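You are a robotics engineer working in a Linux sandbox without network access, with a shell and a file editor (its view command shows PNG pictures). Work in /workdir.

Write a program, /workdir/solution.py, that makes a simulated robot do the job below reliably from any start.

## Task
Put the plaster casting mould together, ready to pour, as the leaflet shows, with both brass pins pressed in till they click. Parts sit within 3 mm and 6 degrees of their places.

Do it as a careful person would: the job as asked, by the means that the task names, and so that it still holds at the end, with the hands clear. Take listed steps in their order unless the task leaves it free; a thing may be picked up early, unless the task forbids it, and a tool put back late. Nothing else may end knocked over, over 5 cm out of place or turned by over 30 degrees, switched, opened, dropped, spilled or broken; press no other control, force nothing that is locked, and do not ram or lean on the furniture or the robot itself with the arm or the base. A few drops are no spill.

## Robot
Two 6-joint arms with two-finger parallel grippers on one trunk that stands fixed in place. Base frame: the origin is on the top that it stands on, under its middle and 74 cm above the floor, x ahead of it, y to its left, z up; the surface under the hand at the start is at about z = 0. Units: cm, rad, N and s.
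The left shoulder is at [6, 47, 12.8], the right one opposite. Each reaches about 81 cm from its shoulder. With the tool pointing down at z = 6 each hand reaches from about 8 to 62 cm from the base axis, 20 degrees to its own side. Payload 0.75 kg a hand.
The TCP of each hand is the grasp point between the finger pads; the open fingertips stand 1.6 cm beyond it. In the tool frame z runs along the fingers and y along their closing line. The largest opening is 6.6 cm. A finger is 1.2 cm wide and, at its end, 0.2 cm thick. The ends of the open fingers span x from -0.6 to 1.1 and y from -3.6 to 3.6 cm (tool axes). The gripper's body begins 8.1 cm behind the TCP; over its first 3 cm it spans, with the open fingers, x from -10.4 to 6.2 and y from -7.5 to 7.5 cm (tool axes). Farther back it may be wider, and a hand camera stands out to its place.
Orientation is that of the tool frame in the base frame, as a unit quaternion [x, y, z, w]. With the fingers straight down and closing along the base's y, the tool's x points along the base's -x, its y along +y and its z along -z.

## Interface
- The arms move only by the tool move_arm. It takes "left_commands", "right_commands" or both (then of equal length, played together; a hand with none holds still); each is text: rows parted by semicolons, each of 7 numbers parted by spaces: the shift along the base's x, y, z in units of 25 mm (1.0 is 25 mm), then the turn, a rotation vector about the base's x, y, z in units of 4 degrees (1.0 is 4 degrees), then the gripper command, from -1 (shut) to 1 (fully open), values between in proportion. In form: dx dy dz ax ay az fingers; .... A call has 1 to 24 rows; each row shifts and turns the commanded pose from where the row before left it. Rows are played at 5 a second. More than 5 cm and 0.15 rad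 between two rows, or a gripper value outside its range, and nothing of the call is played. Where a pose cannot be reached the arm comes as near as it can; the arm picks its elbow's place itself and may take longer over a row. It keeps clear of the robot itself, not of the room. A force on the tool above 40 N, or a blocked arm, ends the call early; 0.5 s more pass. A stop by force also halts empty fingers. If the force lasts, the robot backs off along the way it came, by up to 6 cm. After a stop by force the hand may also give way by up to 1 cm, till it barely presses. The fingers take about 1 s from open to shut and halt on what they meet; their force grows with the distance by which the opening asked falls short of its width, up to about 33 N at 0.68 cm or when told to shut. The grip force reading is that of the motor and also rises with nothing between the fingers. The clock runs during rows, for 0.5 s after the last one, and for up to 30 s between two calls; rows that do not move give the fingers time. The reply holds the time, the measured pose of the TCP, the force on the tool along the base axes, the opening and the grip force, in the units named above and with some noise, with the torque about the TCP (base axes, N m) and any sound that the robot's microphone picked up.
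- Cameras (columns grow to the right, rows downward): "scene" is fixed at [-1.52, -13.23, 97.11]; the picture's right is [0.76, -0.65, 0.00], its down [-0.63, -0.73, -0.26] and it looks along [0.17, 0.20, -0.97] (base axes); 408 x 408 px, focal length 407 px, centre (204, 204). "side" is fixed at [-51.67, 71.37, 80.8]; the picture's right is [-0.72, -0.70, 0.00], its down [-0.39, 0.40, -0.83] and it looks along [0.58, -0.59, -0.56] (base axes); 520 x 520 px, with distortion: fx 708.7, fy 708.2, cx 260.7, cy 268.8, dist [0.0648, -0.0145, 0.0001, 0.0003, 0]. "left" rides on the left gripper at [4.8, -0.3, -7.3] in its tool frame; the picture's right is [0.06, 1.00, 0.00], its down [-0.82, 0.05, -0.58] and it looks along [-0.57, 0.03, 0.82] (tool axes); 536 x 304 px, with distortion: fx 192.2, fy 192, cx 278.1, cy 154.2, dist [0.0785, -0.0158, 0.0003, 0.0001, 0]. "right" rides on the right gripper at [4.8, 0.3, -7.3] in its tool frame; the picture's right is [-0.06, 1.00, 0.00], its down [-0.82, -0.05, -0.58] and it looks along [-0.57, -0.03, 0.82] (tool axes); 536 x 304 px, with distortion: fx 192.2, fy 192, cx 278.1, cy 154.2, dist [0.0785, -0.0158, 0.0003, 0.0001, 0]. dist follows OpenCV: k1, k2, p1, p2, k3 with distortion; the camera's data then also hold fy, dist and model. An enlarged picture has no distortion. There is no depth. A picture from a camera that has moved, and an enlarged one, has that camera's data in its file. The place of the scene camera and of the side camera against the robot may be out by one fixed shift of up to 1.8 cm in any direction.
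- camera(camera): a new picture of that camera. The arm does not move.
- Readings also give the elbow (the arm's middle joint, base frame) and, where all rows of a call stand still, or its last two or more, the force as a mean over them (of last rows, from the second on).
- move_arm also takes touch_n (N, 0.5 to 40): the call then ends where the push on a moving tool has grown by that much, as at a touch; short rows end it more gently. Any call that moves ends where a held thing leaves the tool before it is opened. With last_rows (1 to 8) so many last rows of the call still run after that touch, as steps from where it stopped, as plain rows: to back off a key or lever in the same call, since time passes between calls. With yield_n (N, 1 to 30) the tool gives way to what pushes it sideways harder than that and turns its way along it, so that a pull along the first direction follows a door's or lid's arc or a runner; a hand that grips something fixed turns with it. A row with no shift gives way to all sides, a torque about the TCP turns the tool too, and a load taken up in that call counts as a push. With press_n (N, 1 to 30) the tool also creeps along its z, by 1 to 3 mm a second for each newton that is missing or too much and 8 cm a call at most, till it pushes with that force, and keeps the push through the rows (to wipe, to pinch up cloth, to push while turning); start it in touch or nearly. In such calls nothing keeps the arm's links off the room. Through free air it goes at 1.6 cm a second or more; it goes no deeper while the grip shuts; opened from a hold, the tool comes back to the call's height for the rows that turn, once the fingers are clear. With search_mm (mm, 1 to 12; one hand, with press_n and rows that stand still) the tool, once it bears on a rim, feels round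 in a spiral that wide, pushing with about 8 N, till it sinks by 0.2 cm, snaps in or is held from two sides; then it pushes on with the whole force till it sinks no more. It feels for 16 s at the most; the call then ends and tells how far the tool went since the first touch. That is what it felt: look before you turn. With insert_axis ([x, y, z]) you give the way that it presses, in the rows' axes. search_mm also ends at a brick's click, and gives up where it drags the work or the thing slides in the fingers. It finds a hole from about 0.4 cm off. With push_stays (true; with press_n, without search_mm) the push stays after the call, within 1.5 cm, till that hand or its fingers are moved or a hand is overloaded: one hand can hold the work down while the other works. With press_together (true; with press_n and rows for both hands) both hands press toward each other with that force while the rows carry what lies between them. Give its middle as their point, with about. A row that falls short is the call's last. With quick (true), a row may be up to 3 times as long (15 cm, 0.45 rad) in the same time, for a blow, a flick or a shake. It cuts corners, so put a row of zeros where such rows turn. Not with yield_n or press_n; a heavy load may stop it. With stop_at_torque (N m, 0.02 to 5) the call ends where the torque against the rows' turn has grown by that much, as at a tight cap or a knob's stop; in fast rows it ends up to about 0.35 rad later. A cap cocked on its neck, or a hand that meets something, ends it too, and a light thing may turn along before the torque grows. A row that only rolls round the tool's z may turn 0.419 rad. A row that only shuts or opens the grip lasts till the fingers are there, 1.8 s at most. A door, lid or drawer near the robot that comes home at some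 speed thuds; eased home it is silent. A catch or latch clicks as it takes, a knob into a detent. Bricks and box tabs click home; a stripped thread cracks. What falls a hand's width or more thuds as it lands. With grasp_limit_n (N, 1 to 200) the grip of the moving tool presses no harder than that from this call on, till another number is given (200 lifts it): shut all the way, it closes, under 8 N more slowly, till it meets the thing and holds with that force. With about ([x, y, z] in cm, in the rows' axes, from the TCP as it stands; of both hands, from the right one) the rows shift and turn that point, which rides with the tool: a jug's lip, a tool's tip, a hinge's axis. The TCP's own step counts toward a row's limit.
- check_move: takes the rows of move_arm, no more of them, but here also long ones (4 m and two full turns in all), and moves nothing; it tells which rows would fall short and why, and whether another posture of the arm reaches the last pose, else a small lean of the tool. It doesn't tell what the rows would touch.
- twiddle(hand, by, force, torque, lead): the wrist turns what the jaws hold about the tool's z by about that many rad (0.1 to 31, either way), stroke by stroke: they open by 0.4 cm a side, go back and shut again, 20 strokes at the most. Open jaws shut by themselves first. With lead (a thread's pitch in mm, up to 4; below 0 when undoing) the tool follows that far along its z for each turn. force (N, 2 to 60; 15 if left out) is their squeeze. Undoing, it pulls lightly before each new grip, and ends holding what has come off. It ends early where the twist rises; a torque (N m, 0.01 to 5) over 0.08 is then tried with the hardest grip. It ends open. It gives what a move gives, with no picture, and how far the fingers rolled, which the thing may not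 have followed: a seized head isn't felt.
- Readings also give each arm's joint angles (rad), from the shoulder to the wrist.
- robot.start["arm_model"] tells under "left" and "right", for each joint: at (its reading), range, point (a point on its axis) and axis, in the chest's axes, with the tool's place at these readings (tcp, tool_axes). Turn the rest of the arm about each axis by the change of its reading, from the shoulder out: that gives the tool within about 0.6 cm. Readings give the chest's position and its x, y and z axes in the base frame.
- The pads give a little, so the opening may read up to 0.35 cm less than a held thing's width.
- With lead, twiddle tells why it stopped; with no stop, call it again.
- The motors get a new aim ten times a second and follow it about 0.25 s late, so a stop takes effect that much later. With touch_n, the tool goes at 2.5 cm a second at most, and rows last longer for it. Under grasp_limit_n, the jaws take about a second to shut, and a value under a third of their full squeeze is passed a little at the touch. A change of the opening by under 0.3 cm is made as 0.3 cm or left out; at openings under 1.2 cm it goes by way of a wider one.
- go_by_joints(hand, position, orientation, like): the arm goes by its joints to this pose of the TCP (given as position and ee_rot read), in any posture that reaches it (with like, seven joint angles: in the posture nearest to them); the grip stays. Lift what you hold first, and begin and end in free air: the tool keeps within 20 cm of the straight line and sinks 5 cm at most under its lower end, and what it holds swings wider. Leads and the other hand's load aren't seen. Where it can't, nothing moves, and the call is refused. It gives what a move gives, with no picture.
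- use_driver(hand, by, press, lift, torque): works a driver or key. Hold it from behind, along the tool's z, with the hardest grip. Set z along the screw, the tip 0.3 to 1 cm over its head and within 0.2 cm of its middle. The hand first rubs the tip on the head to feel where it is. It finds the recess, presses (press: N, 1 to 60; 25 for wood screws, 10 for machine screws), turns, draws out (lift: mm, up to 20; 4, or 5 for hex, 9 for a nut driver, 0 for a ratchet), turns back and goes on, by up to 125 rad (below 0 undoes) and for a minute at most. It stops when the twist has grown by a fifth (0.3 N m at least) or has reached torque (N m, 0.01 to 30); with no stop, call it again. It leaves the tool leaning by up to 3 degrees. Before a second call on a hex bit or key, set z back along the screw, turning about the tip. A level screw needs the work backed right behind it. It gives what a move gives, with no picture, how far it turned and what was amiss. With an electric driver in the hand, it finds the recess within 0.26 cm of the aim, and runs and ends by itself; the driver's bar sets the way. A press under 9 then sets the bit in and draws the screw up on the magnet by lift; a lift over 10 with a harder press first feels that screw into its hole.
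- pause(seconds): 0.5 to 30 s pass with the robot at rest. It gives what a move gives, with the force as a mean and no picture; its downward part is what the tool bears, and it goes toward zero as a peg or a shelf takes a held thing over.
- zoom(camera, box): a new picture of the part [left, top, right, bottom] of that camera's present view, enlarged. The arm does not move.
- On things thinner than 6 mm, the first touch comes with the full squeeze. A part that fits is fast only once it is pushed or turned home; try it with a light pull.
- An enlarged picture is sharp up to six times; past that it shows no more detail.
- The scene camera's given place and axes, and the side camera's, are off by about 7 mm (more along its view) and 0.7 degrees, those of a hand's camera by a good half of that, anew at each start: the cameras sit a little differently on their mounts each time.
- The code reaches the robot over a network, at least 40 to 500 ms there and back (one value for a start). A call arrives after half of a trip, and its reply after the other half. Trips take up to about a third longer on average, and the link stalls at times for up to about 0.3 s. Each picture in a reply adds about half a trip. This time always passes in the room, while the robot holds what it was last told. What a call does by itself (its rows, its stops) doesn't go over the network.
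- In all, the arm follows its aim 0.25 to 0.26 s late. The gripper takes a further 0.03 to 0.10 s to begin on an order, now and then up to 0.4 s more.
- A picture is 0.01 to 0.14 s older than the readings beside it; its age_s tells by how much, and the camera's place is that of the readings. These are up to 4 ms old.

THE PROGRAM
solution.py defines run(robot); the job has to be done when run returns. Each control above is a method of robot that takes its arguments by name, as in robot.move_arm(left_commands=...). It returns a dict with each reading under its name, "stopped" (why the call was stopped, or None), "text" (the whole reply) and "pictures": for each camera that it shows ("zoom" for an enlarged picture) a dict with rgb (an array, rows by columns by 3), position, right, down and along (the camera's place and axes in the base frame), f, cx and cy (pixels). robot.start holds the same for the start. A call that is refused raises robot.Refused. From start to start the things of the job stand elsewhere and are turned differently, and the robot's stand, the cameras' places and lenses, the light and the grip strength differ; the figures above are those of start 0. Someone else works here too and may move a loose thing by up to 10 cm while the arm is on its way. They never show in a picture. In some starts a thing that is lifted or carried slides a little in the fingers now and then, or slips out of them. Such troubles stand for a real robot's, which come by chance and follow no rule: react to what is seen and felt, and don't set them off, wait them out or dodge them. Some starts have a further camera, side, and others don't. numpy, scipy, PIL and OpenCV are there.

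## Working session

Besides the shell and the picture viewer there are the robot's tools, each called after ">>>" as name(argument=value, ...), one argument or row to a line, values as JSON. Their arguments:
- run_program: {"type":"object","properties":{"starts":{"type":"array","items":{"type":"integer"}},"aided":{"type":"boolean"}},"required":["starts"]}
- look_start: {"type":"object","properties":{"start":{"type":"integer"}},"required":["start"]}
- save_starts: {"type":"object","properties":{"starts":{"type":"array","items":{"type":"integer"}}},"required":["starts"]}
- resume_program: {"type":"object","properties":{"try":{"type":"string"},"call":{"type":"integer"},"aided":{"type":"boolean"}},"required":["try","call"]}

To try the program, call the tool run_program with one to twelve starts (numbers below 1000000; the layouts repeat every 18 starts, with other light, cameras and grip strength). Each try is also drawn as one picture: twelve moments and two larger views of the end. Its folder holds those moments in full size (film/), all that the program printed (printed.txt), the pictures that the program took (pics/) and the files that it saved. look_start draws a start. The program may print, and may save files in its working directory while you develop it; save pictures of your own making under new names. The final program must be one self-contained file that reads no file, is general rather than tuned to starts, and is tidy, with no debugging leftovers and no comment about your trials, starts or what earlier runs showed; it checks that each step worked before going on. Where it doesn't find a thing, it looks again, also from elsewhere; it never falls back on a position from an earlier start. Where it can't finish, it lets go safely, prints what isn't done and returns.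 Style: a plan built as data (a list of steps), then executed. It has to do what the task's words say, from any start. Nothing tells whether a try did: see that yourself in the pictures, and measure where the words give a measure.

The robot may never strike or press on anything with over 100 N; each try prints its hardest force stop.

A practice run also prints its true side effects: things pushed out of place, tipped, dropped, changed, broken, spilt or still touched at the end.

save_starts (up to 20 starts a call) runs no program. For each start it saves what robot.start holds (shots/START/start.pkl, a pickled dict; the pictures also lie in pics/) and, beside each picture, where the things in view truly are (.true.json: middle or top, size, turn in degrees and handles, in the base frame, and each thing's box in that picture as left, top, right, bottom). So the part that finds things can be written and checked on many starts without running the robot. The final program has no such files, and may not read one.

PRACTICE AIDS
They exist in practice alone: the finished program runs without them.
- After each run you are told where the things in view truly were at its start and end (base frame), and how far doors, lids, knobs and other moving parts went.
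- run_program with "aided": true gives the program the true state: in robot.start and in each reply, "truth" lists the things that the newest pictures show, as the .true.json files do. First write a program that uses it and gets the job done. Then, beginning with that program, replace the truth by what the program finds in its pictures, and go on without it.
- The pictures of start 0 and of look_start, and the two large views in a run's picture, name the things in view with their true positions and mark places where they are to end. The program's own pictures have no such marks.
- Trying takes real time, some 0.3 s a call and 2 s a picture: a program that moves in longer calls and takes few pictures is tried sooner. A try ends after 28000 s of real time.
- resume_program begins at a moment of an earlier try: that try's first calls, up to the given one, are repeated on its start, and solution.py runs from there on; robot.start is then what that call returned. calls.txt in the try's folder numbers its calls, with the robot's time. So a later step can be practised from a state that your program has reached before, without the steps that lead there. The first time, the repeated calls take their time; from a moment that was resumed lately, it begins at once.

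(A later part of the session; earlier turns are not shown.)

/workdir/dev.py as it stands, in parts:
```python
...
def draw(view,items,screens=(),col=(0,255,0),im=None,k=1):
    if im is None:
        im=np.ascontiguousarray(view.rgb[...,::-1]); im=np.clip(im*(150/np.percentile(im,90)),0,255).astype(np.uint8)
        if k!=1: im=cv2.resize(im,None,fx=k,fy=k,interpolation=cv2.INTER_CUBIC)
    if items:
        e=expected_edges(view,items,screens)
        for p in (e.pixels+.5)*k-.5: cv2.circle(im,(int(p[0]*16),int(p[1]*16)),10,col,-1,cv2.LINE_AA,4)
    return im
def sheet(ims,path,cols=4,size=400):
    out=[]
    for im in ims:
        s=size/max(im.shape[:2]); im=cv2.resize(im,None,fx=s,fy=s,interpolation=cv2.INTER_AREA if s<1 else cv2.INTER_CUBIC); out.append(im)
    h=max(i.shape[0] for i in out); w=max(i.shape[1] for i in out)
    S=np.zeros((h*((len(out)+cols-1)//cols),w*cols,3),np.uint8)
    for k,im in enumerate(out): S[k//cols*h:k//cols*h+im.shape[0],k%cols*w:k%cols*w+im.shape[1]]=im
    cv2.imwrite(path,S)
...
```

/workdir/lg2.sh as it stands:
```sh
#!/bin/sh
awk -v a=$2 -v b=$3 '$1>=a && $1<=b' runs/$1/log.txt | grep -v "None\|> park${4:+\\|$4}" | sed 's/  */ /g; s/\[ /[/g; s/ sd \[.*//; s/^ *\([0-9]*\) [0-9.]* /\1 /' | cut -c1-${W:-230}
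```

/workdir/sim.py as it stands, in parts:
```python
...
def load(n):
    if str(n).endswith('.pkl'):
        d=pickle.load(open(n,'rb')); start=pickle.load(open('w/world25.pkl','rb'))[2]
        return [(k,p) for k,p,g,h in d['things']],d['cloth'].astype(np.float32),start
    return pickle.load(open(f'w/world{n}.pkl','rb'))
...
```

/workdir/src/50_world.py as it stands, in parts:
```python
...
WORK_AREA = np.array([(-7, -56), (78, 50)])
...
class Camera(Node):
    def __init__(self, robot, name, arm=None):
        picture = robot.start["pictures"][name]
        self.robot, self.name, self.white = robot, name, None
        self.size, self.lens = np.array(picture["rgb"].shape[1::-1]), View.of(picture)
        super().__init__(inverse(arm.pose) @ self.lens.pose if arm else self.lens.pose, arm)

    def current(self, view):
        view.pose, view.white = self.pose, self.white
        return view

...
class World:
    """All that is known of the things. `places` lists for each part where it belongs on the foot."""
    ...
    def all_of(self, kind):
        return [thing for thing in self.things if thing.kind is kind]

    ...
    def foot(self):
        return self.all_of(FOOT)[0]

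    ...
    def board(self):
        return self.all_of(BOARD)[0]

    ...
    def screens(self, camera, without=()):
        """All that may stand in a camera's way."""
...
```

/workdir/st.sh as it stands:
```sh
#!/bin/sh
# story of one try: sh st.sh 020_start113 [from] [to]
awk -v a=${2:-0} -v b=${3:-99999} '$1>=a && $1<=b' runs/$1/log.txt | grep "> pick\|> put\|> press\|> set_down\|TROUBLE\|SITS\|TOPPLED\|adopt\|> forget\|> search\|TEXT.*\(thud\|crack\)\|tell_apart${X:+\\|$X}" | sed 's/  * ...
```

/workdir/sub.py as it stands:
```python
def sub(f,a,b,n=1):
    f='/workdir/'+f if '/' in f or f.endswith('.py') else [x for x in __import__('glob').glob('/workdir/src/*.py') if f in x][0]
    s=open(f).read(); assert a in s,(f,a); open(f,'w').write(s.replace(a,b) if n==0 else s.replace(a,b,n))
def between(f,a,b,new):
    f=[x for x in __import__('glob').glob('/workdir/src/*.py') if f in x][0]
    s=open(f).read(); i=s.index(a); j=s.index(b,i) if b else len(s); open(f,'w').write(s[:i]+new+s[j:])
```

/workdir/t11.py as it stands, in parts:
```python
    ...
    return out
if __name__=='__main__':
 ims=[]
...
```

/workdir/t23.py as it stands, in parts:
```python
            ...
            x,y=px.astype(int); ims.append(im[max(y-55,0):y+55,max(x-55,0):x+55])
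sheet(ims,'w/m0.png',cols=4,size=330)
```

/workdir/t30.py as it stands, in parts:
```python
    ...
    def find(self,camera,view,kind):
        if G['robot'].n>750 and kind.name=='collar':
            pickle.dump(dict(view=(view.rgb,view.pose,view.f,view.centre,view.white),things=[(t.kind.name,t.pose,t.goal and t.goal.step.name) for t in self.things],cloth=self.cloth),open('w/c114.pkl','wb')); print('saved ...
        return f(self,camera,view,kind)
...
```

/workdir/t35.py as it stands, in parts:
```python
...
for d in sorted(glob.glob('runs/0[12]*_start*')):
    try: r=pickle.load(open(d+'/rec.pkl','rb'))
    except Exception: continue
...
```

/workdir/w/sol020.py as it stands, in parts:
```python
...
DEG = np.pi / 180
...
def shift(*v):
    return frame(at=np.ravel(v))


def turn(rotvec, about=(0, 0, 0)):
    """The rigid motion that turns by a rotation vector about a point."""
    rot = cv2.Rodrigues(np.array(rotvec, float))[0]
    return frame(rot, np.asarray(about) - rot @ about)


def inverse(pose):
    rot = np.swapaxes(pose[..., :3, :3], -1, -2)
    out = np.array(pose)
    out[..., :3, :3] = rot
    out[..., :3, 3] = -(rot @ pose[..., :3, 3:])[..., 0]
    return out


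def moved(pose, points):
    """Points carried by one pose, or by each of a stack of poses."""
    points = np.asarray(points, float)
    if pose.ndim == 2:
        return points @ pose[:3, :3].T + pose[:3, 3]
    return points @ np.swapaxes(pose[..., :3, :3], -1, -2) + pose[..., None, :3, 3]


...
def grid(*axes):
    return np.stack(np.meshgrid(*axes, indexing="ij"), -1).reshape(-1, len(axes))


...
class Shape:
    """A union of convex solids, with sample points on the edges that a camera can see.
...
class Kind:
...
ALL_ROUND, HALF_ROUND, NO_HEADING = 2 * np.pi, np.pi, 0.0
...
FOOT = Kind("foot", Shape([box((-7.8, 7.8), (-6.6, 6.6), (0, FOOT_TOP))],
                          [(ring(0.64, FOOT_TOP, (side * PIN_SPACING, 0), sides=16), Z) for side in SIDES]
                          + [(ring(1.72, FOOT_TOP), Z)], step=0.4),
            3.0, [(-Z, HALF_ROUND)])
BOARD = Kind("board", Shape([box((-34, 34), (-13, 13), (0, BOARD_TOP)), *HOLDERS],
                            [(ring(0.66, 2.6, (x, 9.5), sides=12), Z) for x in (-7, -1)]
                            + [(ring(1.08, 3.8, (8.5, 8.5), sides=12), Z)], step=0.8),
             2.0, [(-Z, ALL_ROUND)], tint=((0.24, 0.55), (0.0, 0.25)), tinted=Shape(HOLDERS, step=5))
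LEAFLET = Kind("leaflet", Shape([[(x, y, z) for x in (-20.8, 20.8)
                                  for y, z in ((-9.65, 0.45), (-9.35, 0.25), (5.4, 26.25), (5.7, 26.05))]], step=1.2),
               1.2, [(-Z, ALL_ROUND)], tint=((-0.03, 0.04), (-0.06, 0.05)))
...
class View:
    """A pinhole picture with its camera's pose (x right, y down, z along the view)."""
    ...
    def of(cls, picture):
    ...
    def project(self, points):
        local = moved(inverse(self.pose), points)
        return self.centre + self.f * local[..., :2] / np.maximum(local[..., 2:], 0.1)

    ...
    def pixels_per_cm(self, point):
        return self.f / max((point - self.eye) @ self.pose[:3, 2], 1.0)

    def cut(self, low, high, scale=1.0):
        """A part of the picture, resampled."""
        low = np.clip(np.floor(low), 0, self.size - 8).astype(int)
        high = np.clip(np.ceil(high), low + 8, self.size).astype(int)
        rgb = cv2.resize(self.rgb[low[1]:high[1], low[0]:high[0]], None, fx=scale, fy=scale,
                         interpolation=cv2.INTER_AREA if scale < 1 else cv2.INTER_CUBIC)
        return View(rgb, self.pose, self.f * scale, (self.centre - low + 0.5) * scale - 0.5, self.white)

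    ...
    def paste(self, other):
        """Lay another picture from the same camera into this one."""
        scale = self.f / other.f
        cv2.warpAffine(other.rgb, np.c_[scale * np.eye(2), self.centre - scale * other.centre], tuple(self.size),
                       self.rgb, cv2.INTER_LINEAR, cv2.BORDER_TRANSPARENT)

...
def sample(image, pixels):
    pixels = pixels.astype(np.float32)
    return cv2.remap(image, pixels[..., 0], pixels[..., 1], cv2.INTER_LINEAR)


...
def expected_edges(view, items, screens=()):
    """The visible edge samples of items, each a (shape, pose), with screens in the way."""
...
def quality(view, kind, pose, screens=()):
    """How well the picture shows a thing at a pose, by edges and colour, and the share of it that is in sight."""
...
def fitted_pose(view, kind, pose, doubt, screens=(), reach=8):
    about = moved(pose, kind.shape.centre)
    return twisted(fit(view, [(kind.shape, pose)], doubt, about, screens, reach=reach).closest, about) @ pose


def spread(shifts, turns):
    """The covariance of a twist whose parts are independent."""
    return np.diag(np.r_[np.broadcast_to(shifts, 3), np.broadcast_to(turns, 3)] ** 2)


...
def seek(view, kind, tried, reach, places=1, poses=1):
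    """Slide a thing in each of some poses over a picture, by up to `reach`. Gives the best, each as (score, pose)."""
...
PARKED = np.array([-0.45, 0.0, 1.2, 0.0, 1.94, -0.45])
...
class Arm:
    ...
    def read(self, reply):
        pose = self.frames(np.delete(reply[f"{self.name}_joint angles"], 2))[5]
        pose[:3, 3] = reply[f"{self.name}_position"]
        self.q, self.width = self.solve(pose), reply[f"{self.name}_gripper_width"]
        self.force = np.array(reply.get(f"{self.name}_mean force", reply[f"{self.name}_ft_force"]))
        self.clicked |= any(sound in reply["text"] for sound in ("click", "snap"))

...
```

```bash
cd /workdir && cat > t36.py <<'E'
"""First mosaic of each recorded try -> w/mos_RUN.pkl"""
from dev import *
import glob
def mosaics(d):
    rec=pickle.load(open(d+'/rec.pkl','rb'))
    def pic(i,c): p=rec[i][2]['pictures'][c]; return {**p,'rgb':cv2.imdecode(p['rgb'],1)}
    i=next(i for i,(n,k,r) in enumerate(rec) if n=='camera' and k['camera']=='scene')
    view=View.of(pic(i,'scene')); detail=view.pixels_per_cm(np.r_[WORK_AREA.mean(0),0]); whole=view.cut((0,0),view.size,8.5/detail); box=None
    while rec[i+1][0]=='zoom':
        i+=1; b=rec[i][1]['box']
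        if box and abs((b[2]-b[0])/box-1)>.15: break
        box=box or b[2]-b[0]; whole.paste(View.of(pic(i,'zoom')))
    T=rec[0][2]['truth']; T=T['things'] if isinstance(T,dict) else T
    return (whole.rgb,whole.pose,whole.f,whole.centre),T
for d in sorted(glob.glob('runs/'+sys.argv[1]+'*')):
    try: pickle.dump(mosaics(d),open('w/mos_'+d[5:].replace('start','')+'.pkl','wb'))
    except Exception as e: print(d,repr(e))
E
python3 t36.py 019; python3 t36.py 020; python3 t36.py 018; ls w/mos_* | wc -l
cat > t37.py <<'E'
from dev import *
import glob
ims=[]
for f in sorted(glob.glob('w/mos_0[12][09]*.pkl')):
    v,T=pickle.load(open(f,'rb')); v=View(*v); t=[t for t in T if 'leaflet' in t['name']][0]
    P=shift(*t['centre'][:2],0)@turn(Z*t['yaw']*DEG)
    im=draw(v,[]); 
    e=expected_edges(v,[(LEAFLET.shape,P)])
    for p in e.pixels: cv2.circle(im,(int(p[0]),int(p[1])),4,(0,255,0),-1)
    cv2.putText(im,f[6:-4],(10,60),0,2,(0,255,255),3); ims.append(im)
sheet(ims,'w/m0.png',cols=6,size=300)
E
python3 t37.py
```

```text
30
```

View /workdir/w/m0.png

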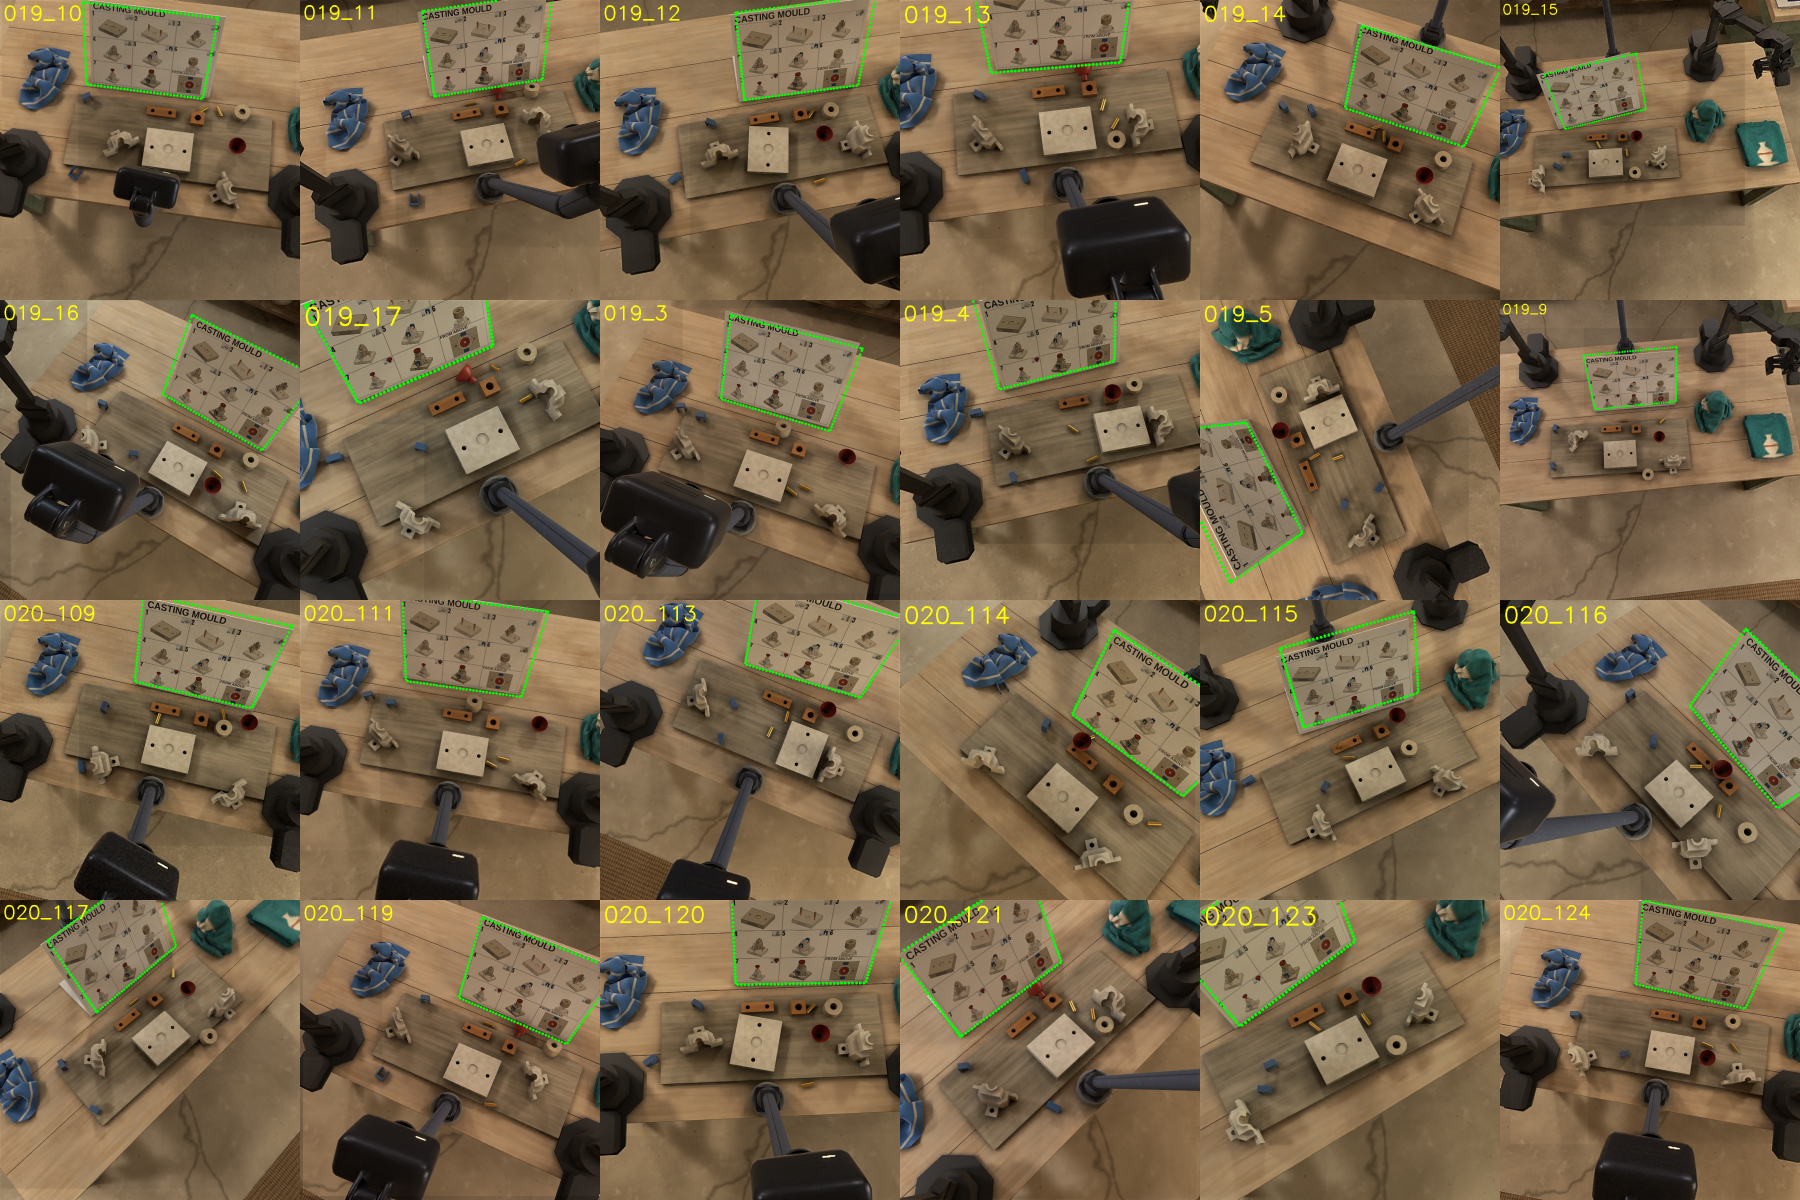

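```bash
cd /workdir && cat > t38.py <<'E'
from dev import *
import glob,types,time
start=pickle.load(open('w/world25.pkl','rb'))[2]
def load(f,kinds=(FOOT,BOARD)):
    v,T=pickle.load(open(f,'rb')); v=View(*v)
    st=dict(start); st['pictures']={k:p for k,p in start['pictures'].items() if k!='side'}
    w=World(types.SimpleNamespace(start=st),[]); cam=w.fixed[0]; cam.local=v.pose.copy()
    for a in w.arms: a.q=PARKED
    def close_up(point,reach):
        s=cam.current(v); px=s.project(point); r=max(reach*s.pixels_per_cm(point),v.size[0]/12); return s.cut(px-r,px+r,408/(2*r))
    cam.close_up=close_up
    for k in kinds: w.find(cam,v,k)
    return w,cam,v,T
if __name__=='__main__':
  for f in sorted(glob.glob('w/mos_*.pkl'))[int(sys.argv[1])::2]:
    w,cam,v,T=load(f); T={t['name'].split()[-1]:t for t in T}
    o=w.foot.middle-T['foot']['centre']; o[2]=0
    P=shift(o)@shift(*T['leaflet']['centre'][:2],0)@turn(Z*T['leaflet']['yaw']*DEG); view=cam.current(v); options=[]; t0=time.time()
    for x in np.arange(-15,16,6):
        tried=[w.board.pose@shift(x,29,0)@turn(Z*h) for h in np.arange(-20,21,2.5)*DEG]
        for s,pose in seek(view,LEAFLET,tried,6,poses=2):
            pose=fitted_pose(view,LEAFLET,pose,spread((1,1,.05),(.002,.002,.04)),reach=12)
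            options.append((quality(view,LEAFLET,pose,w.screens(cam))[0],s,(inverse(P)@pose)[:2,3]))
    options.sort(key=lambda o:-o[0]); b=options[0]; o2=next((o for o in options if np.linalg.norm(o[2]-b[2])>3),b)
    print(f[6:-4],f'{time.time()-t0:.1f}s best q{b[0]:.2f} s{b[1]:.2f}',b[2].round(1),f'next q{o2[0]:.2f} s{o2[1]:.2f}',o2[2].round(1),flush=True)
E
export OMP_NUM_THREADS=1 OPENBLAS_NUM_THREADS=1; (python3 t38.py 0 > w/a.txt 2>&1 & python3 t38.py 1 > w/b.txt 2>&1; wait); cat w/a.txt w/b.txt
```

```text
018_0 0.2s best q0.77 s0.52 [0.3 0.2] next q0.64 s0.34 [8.  0.2]
018_2 0.2s best q0.61 s0.46 [-0.1  0. ] next q0.46 s0.27 [13.8  0. ]
018_7 0.3s best q0.56 s0.50 [-0.4  0.7] next q0.50 s0.47 [-11.5  -0.1]
019_10 0.3s best q0.76 s0.65 [0.5 0.3] next q0.61 s0.48 [6.7 0.1]
019_12 0.3s best q0.75 s0.60 [-0.3  0.2] next q0.52 s0.50 [-11.4   0.1]
019_14 0.2s best q0.65 s0.48 [0.6 0.3] next q0.54 s0.43 [-3.   0.2]
019_16 0.3s best q0.54 s0.45 [-0.3  0.1] next q0.46 s0.45 [ 0.8 -2.8]
019_3 0.3s best q0.78 s0.60 [-0.1  0. ] next q0.63 s0.52 [-6.2 -0. ]
019_5 0.2s best q0.80 s0.72 [-0.4  0.2] next q0.62 s0.52 [-6.1  0.1]
020_109 0.2s best q0.73 s0.72 [0.7 0.1] next q0.63 s0.51 [4.8 0.1]
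020_113 0.2s best q0.67 s0.52 [0.6 0.2] next q0.61 s0.44 [-5.5  0.2]
020_115 0.3s best q0.78 s0.63 [-0.7  0.1] next q0.60 s0.50 [-9.1 -0. ]
020_117 0.3s best q0.71 s0.54 [-0.4  0.1] next q0.47 s0.43 [-17.4   0.2]
020_120 0.2s best q0.76 s0.64 [ 0.1 -1.3] next q0.50 s0.45 [-8.8 -1.4]
020_123 0.2s best q0.69 s0.48 [-3.2  0.3] next q0.68 s0.50 [-9.2  0.3]
018_1 0.3s best q0.66 s0.59 [0.3 0.2] next q0.61 s0.47 [4.4 0.1]
018_6 0.4s best q0.66 s0.50 [-0.3  0.1] next q0.52 s0.40 [6.7 0. ]
018_8 0.2s best q0.75 s0.62 [-0.3  0.1] next q0.53 s0.45 [6.5 0.7]
019_11 0.3s best q0.75 s0.60 [-0.4  0.1] next q0.64 s0.50 [-5.8  0.1]
019_13 0.2s best q0.58 s0.38 [-11.1   0.2] next q0.56 s0.51 [ 0.3 -0.8]
019_15 0.3s best q0.52 s0.43 [-0.7  0.2] next q0.41 s0.39 [6.1 0.3]
019_17 0.2s best q0.55 s0.53 [-0.7 -1.8] next q0.49 s0.45 [-12.4  -2.3]
019_4 0.2s best q0.53 s0.60 [-0.9 -2.6] next q0.50 s0.40 [2.7 0.2]
019_9 0.3s best q0.72 s0.54 [0.3 0.2] next q0.51 s0.44 [-11.5   0.2]
020_111 0.2s best q0.69 s0.59 [0.7 0.3] next q0.52 s0.42 [-11.1   0.4]
020_114 0.2s best q0.65 s0.46 [-0.3  0.1] next q0.63 s0.32 [3.1 0.1]
020_116 0.2s best q0.72 s0.43 [-0.8  0.3] next q0.66 s0.25 [6.  0.3]
020_119 0.3s best q0.72 s0.58 [-0.3  0.2] next q0.63 s0.41 [4.1 0.2]bash:  8613 Killed                     python3 t38.py 1 > w/b.txt 2>&1
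```

```bash
cd /workdir && free -m | head -2; cat /sys/fs/cgroup/memory.max 2>/dev/null; cat > t39.py <<'E'
from t38 import *
import resource
ims=[]
for f in ('w/mos_019_3.pkl','w/mos_020_115.pkl','w/mos_020_121.pkl'):
    w,cam,v,T=load(f,(FOOT,BOARD)); print(resource.getrusage(0).ru_maxrss//1000); w.find(cam,v,LEAFLET); P=w.all_of(LEAFLET)[0].pose; view=cam.current(v)
    a,b=np.array([0,-9.65,.45]),np.array([0,5.4,26.25]); L=np.linalg.norm(b-a); up=(b-a)/L
    g=grid(np.arange(L+2,-2,-.05),np.arange(-23,23,.05)); pts=a+g[:,:1]*up+g[:,1:]*X
    n=len(np.arange(-23,23,.05)); im=sample(view.rgb,view.project(moved(P,pts)).reshape(-1,n,2))[...,::-1].copy()
    for x in range(-20,21,5): cv2.putText(im,str(x),(int((x+23)*20),12),0,.4,(0,255,0)); cv2.line(im,(int((x+23)*20),0),(int((x+23)*20),20),(0,255,0))
    for y in range(0,31,5): cv2.putText(im,str(y),(0,int((L+2-y)*20)),0,.4,(0,255,0)); cv2.line(im,(0,int((L+2-y)*20)),(20,int((L+2-y)*20)),(0,255,0))
    ims.append(im); print(L,resource.getrusage(0).ru_maxrss//1000)
sheet(ims[:2],'w/m0.png',cols=2,size=920)
E
python3 t39.py
```

```text
               total        used        free      shared  buff/cache   available
Mem:            3984         333        3672          13         203        3651
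258
29.86875457731708 318
409
29.86875457731708 445
527
29.86875457731708 563
```

View /workdir/w/m0.png

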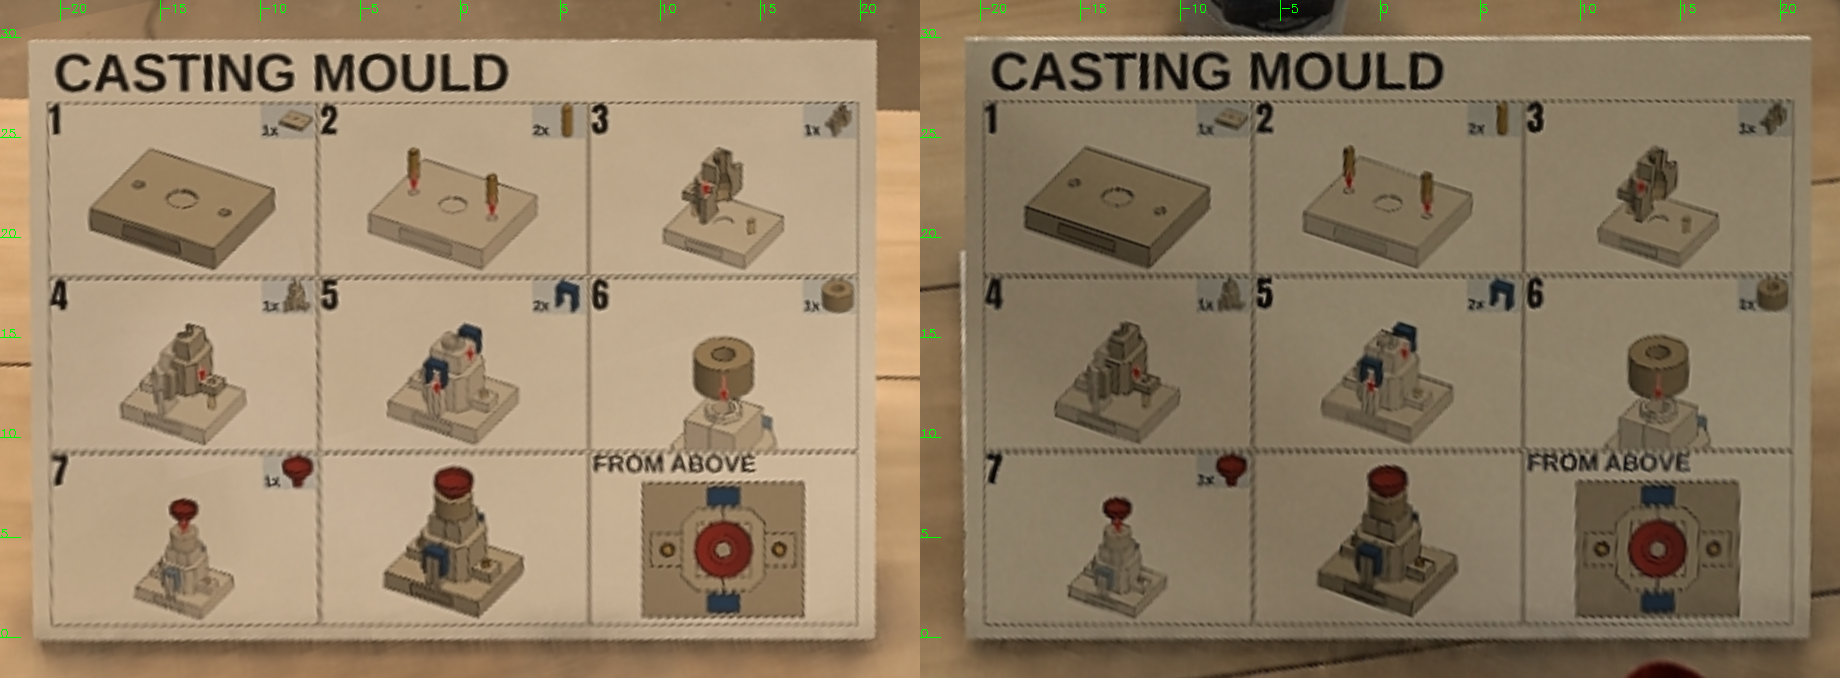

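```bash
cd /workdir && cat > e1.py <<'E'
from sub import *
between('20_','LEAFLET = Kind(','PIN = Kind(','''PAGE = shift(0, -9.65, 0.45) @ turn(X * 59.75 * DEG)
PRINT = [[(x, 0.6, 0), (x, 26.7, 0)] for x in (-6.72, 6.72)] + [
    [(9.4, 0.95, 0), (17.5, 0.95, 0), (17.5, 7.7, 0), (9.4, 7.7, 0), (9.4, 0.95, 0)]]
LEAFLET = Kind("leaflet", Shape([moved(PAGE, box((-21, 21), (-0.1, 29.9), (-0.1, 0)))],
                                [(moved(PAGE, line), PAGE[:3, 2]) for line in PRINT], step=1.2),
               2.5, [(-Z, ALL_ROUND)], tint=((-0.03, 0.04), (-0.06, 0.05)))

''')
E
python3 e1.py; sed -i 's/print(f\[6:-4\],f.{time/import gc; gc.collect(); &/' t38.py
export OMP_NUM_THREADS=1 OPENBLAS_NUM_THREADS=1; (python3 t38.py 0 > w/a.txt 2>&1 & python3 t38.py 1 > w/b.txt 2>&1; wait); cat w/a.txt w/b.txt
```

```text
018_0 0.3s best q0.76 s0.59 [-0.   0.2] next q0.55 s0.31 [8.2 0.3]
018_2 0.3s best q0.65 s0.51 [-0.4 -0. ] next q0.40 s0.34 [7.8 0.1]
018_7 0.4s best q0.66 s0.53 [-0.1  0. ] next q0.45 s0.48 [-11.  -0.]
019_10 0.4s best q0.82 s0.75 [0.1 0.2] next q0.56 s0.47 [6.1 0.2]
019_12 0.3s best q0.77 s0.61 [0.  0.3] next q0.49 s0.50 [-10.8   0.2]
019_14 0.3s best q0.71 s0.55 [0.3 0.2] next q0.51 s0.45 [-7.9  0.3]
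019_16 0.4s best q0.61 s0.45 [0.1 0. ] next q0.43 s0.44 [ 0.3 -3.5]
019_3 0.4s best q0.82 s0.61 [-0.4  0.1] next q0.61 s0.54 [-8.5  0.1]
019_5 0.3s best q0.81 s0.63 [-0.1  0.2] next q0.52 s0.51 [-8.1  0.2]
020_109 0.3s best q0.78 s0.70 [0.4 0.2] next q0.61 s0.57 [-5.5  0.3]
020_113 0.3s best q0.75 s0.55 [0.2 0.2] next q0.48 s0.47 [-6. -0.]
020_115 0.3s best q0.79 s0.69 [-0.3  0.2] next q0.59 s0.54 [-8.4  0.1]
020_117 0.3s best q0.75 s0.56 [-0.3  0.3] next q0.44 s0.46 [-14.6   0.3]
020_120 0.3s best q0.79 s0.61 [0.3 0.1] next q0.50 s0.47 [-8.3 -1.2]
020_123 0.3s best q0.54 s0.50 [-8.   0.4] next q0.54 s0.46 [ 0.1 -3.2]
018_1 0.4s best q0.74 s0.62 [-0.1  0.2] next q0.57 s0.55 [-8.2  0.2]
018_6 0.5s best q0.71 s0.54 [0.1 0.1] next q0.50 s0.50 [-8.   0.1]
018_8 0.3s best q0.81 s0.58 [0.  0.1] next q0.56 s0.51 [-8.1  0.2]
019_11 0.4s best q0.79 s0.64 [0.  0.2] next q0.61 s0.53 [-6.   0.2]
019_13 0.4s best q0.73 s0.48 [0.2 0.2] next q0.42 s0.42 [-9.6 -1.8]
019_15 0.5s best q0.49 s0.46 [-3.1  0.2] next q0.39 s0.38 [4.9 0.3]
019_17 0.3s best q0.68 s0.46 [-0.1 -0.1] next q0.49 s0.28 [8.1 0. ]
019_4 0.3s best q0.75 s0.55 [0.  0.2] next q0.48 s0.46 [-12.5  -3.6]
019_9 0.4s best q0.80 s0.62 [-0.   0.2] next q0.54 s0.53 [-8.1  0.3]
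020_111 0.3s best q0.73 s0.60 [0.3 0.4] next q0.54 s0.47 [-6.6  0.5]
020_114 0.3s best q0.64 s0.43 [-0.1  0.2] next q0.48 s0.44 [-5.2  0.2]
020_116 0.3s best q0.74 s0.47 [-0.5  0.3] next q0.57 s0.27 [4.5 0.4]
020_119 0.3s best q0.75 s0.57 [0.  0.2] next q0.47 s0.44 [-13.6   0.4]
020_121 0.3s best q0.59 s0.41 [-0.1  0.2] next q0.49 s0.40 [-10.6   0.1]
020_124 0.3s best q0.78 s0.64 [-0.1  0.2] next q0.55 s0.52 [-10.7   0.2]
```

```bash
cd /workdir && python3 - <<'E'
s=open('t38.py').read()
s=s.replace("for x in np.arange(-15,16,6):","for x,y in grid(np.arange(-15,16,3),(24,27,30,33)):").replace("shift(x,29,0)","shift(x,y,0)").replace("tried,6,poses=2","tried,2,poses=1")
open('t38.py','w').write(s)
E
export OMP_NUM_THREADS=1 OPENBLAS_NUM_THREADS=1; (python3 t38.py 0 > w/a.txt 2>&1 & python3 t38.py 1 > w/b.txt 2>&1; wait); cat w/a.txt w/b.txt
```

```text
018_0 1.3s best q0.77 s0.57 [-0.   0.2] next q0.57 s0.48 [-5.6  0.2]
018_2 1.5s best q0.65 s0.53 [-0.4 -0. ] next q0.51 s0.46 [ 0.5 -3. ]
018_7 1.5s best q0.66 s0.56 [-0.1  0. ] next q0.48 s0.36 [8.1 0.1]
019_10 1.7s best q0.82 s0.60 [0.1 0.2] next q0.61 s0.52 [3.7 0.3]
019_12 1.8s best q0.77 s0.55 [0.  0.3] next q0.61 s0.51 [-5.9  0.3]
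019_14 1.5s best q0.71 s0.48 [0.3 0.2] next q0.56 s0.43 [3.9 0.2]
019_16 1.5s best q0.61 s0.44 [0.1 0. ] next q0.44 s0.25 [13.7  0.1]
019_3 1.8s best q0.82 s0.65 [-0.4  0.1] next q0.61 s0.59 [-8.5  0.1]
019_5 2.7s best q0.81 s0.57 [-0.1  0.2] next q0.55 s0.52 [-5.7  0.2]
020_109 1.6s best q0.78 s0.53 [0.4 0.2] next q0.61 s0.54 [-5.5  0.3]
020_113 1.4s best q0.75 s0.57 [0.2 0.2] next q0.54 s0.46 [-5.8  0.3]
020_115 1.5s best q0.79 s0.64 [-0.3  0.2] next q0.59 s0.54 [-8.4  0.1]
020_117 1.6s best q0.75 s0.48 [-0.3  0.3] next q0.48 s0.52 [-6.2  0.3]
020_120 1.3s best q0.79 s0.54 [0.3 0.1] next q0.53 s0.46 [-5.7  0.1]
020_123 1.3s best q0.65 s0.45 [0.1 0.1] next q0.54 s0.48 [ 0.1 -3.2]
018_1 1.3s best q0.74 s0.58 [-0.1  0.2] next q0.59 s0.44 [3.6 0.3]
018_6 1.9s best q0.71 s0.58 [0.1 0.1] next q0.50 s0.46 [-8.   0.1]
018_8 1.4s best q0.81 s0.48 [0.  0.1] next q0.56 s0.48 [-8.1  0.2]
019_11 1.7s best q0.79 s0.69 [0.  0.2] next q0.61 s0.55 [-6.   0.2]
019_13 1.4s best q0.73 s0.47 [0.2 0.2] next q0.51 s0.33 [-7.8  0.3]
019_15 1.6s best q0.54 s0.38 [-0.4  0.1] next q0.39 s0.39 [4.9 0.3]
019_17 1.3s best q0.76 s0.33 [-0.1  0. ] next q0.52 s0.42 [-11.    0.2]
019_4 1.6s best q0.75 s0.56 [0.  0.2] next q0.51 s0.52 [ 0.1 -3.3]
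019_9 1.6s best q0.80 s0.53 [-0.   0.2] next q0.54 s0.54 [5.3 0.2]
020_111 1.5s best q0.73 s0.62 [0.3 0.4] next q0.54 s0.48 [-6.6  0.5]
020_114 1.5s best q0.64 s0.33 [-0.1  0.2] next q0.55 s0.23 [8.3 0.2]
020_116 1.5s best q0.74 s0.39 [-0.5  0.3] next q0.57 s0.28 [4.5 0.4]
020_119 1.6s best q0.75 s0.57 [0.  0.2] next q0.56 s0.41 [8.3 0.2]
020_121 1.5s best q0.59 s0.33 [-0.1  0.2] next q0.49 s0.40 [-10.6   0.1]
020_124 1.5s best q0.78 s0.65 [-0.1  0.2] next q0.55 s0.52 [-10.7   0.2]
```

```bash
cd /workdir && cat > e1.py <<'E'
from sub import *
between('50_','''        tried = [self.board.pose @ shift(0, 29, 0)''','''        score, pose = max(options''','''        options = []
        for spot in grid(np.arange(-15, 16, 3), np.arange(24, 34, 3), [0]):
            tried = [self.board.pose @ shift(spot) @ turn(Z * heading) for heading in np.arange(-20, 21, 2.5) * DEG]
            for _, pose in seek(view, LEAFLET, tried, 2):
                pose = fitted_pose(view, LEAFLET, pose, spread((1, 1, 0.05), (0.002, 0.002, 0.04)), reach=12)
                options.append((quality(view, LEAFLET, pose, self.screens(camera))[0], pose))
''')
E
python3 e1.py
cat > t40.py <<'E'
"""things that moved in truth with no hand near"""
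from dev import *
import glob
for d in sorted(glob.glob('runs/'+sys.argv[1]+'*')):
    try: rec=pickle.load(open(d+'/rec.pkl','rb'))
    except Exception: continue
    last={}; out=[]
    for n,(name,k,r) in enumerate(rec):
        T=r.get('truth') or []; T=T['things'] if isinstance(T,dict) else T
        for t in T:
            if t['name'] in('mould foot','mould ware board','mould leaflet','blue towel','teal t-shirt'):
                c=np.array(t['centre']); p=last.get(t['name'])
                if p is not None and np.linalg.norm(c-p)>.35: out.append(f"{n}:{t['name'].split()[-1]}{(c-p).round(1)}")
                last[t['name']]=c
    if out: print(d[5:],' '.join(out)[:200])
E
python3 t40.py 01; python3 t40.py 02; grep -l "not where it was\|seems to have been moved\|gone from under" runs/01[5-9]*/log.txt runs/02*/log.txt | xargs grep -h "TROUBLE.*\(not where it was\|seems to have been moved\|gone from under\)" | sed 's/  */ /g' | cut -c1-80
```

```text
017_start6 32:leaflet[-3.1 -2.   0. ]
018_start2 48:leaflet[ -1.1 -12.    0. ] 49:leaflet[-0.6 -5.6  0. ] 281:leaflet[ 8.  -3.6  0. ]
019_start3 304:t-shirt[-2.3  1.7 -0.5] 307:t-shirt[-0.2  1.4 -0.2] 309:t-shirt[-0.1  0.8 -0.1] 322:t-shirt[ 0.2 -0.1  0.3]
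020_start116 279:leaflet[0.5 0.  0. ]
020_start119 458:foot[-1.9 -0.1  0. ] 461:foot[-0.4  0.4  0. ] 462:foot[-0.7 -0.8  0. ] 464:foot[ 0.5 -0.8  0. ]
020_start124 381:foot[ 0.1 -0.5  2.2] 383:foot[ 0.8 -0.6 -0.4] 387:foot[  5.2 -20.4  -0.1] 390:foot[ 0.  -0.3  0.2] 395:foot[-0.1 -0.4 -1.6]
 63 148.2 TROUBLE the pin is not where it was thought to be
 685 1137.2 TROUBLE the clamp is not where it was thought to be
 324 548.9 TROUBLE the half is not where it was thought to be
 354 595.6 TROUBLE the collar seems to have been moved
 197 417.4 TROUBLE the pin is not where it was thought to be
 428 662.3 TROUBLE the half is not where it was thought to be
 214 368.6 TROUBLE the pin is not where it was thought to be
 386 776.0 TROUBLE the foot is not where it was thought to be
```

```bash
cd /workdir && sh st.sh 020_start113 350; sh lg2.sh 020_start113 380 410 | cut -c1-170; tail -5 runs/020_start113/printed.txt
```

```text
351 SITS first half [0.5 0.4 -0.3] 0.2deg TRUE [0. 0. -0.] t0
351 (half@[18.3 27. 6.3] cost 5.1 left lean 10 w5.2 stop P([20.7 4. 1.2]
370 > set_down left 3 poses
385 (half@[17.4 5.8 6.4] cost 0.0 right lean 20 w5.2 )
407 > put right G([16.28 -12.56 3.97])
408 TROUBLE the right arm  18 (right hand): the held thing left the tool
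410 > set_down right
432 > forget half@[19.8 -12.4 9.1]
432 > forget half@[14.8 -26.2 6.3]
432 > forget pin@[10.9 -12.7 4.6]
432 adopt half@[12.5 -13.6 11.5] tilt 18
438 > search [half,pin]
452 adopt half@[41.4 -2.3 6.7] tilt 12
455 > forget half@[41.4 -2.2 6.6]
465 adopt half@[40.5 -0.4 6.2] tilt 19
467 > forget half@[40.4 -0.5 6.4]
480 adopt half@[21.8 -20.3 8.5] tilt 2
482 > forget half@[22. -20.4 8.8]
486 adopt half@[19.8 -12.5 9.1] tilt 0
488 TROUBLE the second pin is not to be found
504 > search [pin]
522 adopt pin@[10.7 -12.7 4.6] tilt 0
382 push 3.00 lim 4 -> 1.83 -0,0,-2.7|1,-0,-0 -0,1,-6.3|0,1,-1 -0,0,-8.5|0,-0,-0 -1,1,-11.6|1,-1,-1 -1,1,-14.3|0,0,0 -1,-0,-17.1|0,-0,-0 -1,-0,-17.3|1,-2,6 -2,-0,-18.2|-0
383 jaws 6.40 -> 6.38
385 > advance second half
385 > make_sure half@[17.4 5.8 6.4]
385 > pick T(half@[17.4 5.8 6.4] cost 0.0 right lean 20 w5.2 )
385 > travel right P([21. 3.7 14.5] z[-0.3 0.17 -0.94] x[-0.81 0.47 0.34])
389 jaws 6.60 -> 6.38
390 o182 fingers 0.94 w6.38 [-0.1 -0.1 -0. ] offsets [-35. -10. 19. 77. 13. -43.]
390 o183 right half True q0.66 seen1.00 d1 mm [0.1 0.2 1. ] deg [0.3 0.1 0. ]
390 o184 right foot True q0.84 seen0.20 d1 mm [0.5 -0. 0.3] deg [-0. -0. 0.]
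390 o185 right funnel True q0.79 seen0.70 d1 mm [0.5 0.3 0.3] deg [0.1 -0. 0. ]
390 o186 right clamp True q0.80 seen1.00 d1 mm [0.7 0.1 0.1] deg [0. 0.2 0. ]
390 o187 right pin True q0.87 seen0.66 d0 mm [-0. -0. 0.3] deg [-0. -0. -0.2]
391 jaws 6.40 -> 6.38
393 settle 2 calls miss mm [-0.2 -1.1 -1. ] 0.5deg
394 o188 right half True q0.66 seen0.97 d0 mm [-0.1 -0.1 -0.1] deg [0. 0.1 0.1]
403 settle 9 calls miss mm [0.7 0.9 -2. ] 0.9deg
404 push 1.04 lim 4 -> 0.97 -3,-3,-9.7|0,1,2
405 jaws 0.00 -> 5.18
407 o189 right half True q0.63 seen0.92 d18 mm [-0.2 -3.1 -22.4] deg [0.7 -0.9 0.6]
407 > put right G([16.28 -12.56 3.97])
407 > travel right P([14.4 -12.5 19.1] z[-0.33 -0.04 -0.94] x[-0.94 -0. 0.33])
408 TEXT stopped in row 18 (right hand): the held thing left the tool; the commanded pose is now the measured one
408 TROUBLE the right arm was stopped: stopped in row 18 (right hand): the held thing left the tool; the commanded pose is now the measured one
408 > take_stock
408 > get_clear right
410 > set_down right
410 > travel right P([16.2 -28.6 15.9] z[-0.2 0.27 -0.94] x[-0.46 0.83 0.33])
Looking afresh, since the right arm was stopped: stopped in row 18 (right hand): the held thing left the tool; the commanded pose is now the measured one
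Looking afresh, since the second pin is not to be found
Giving up: the second pin cannot be made to sit right
Not done: second pin, second half, first clamp, second clamp, collar, funnel
cpu 636
```

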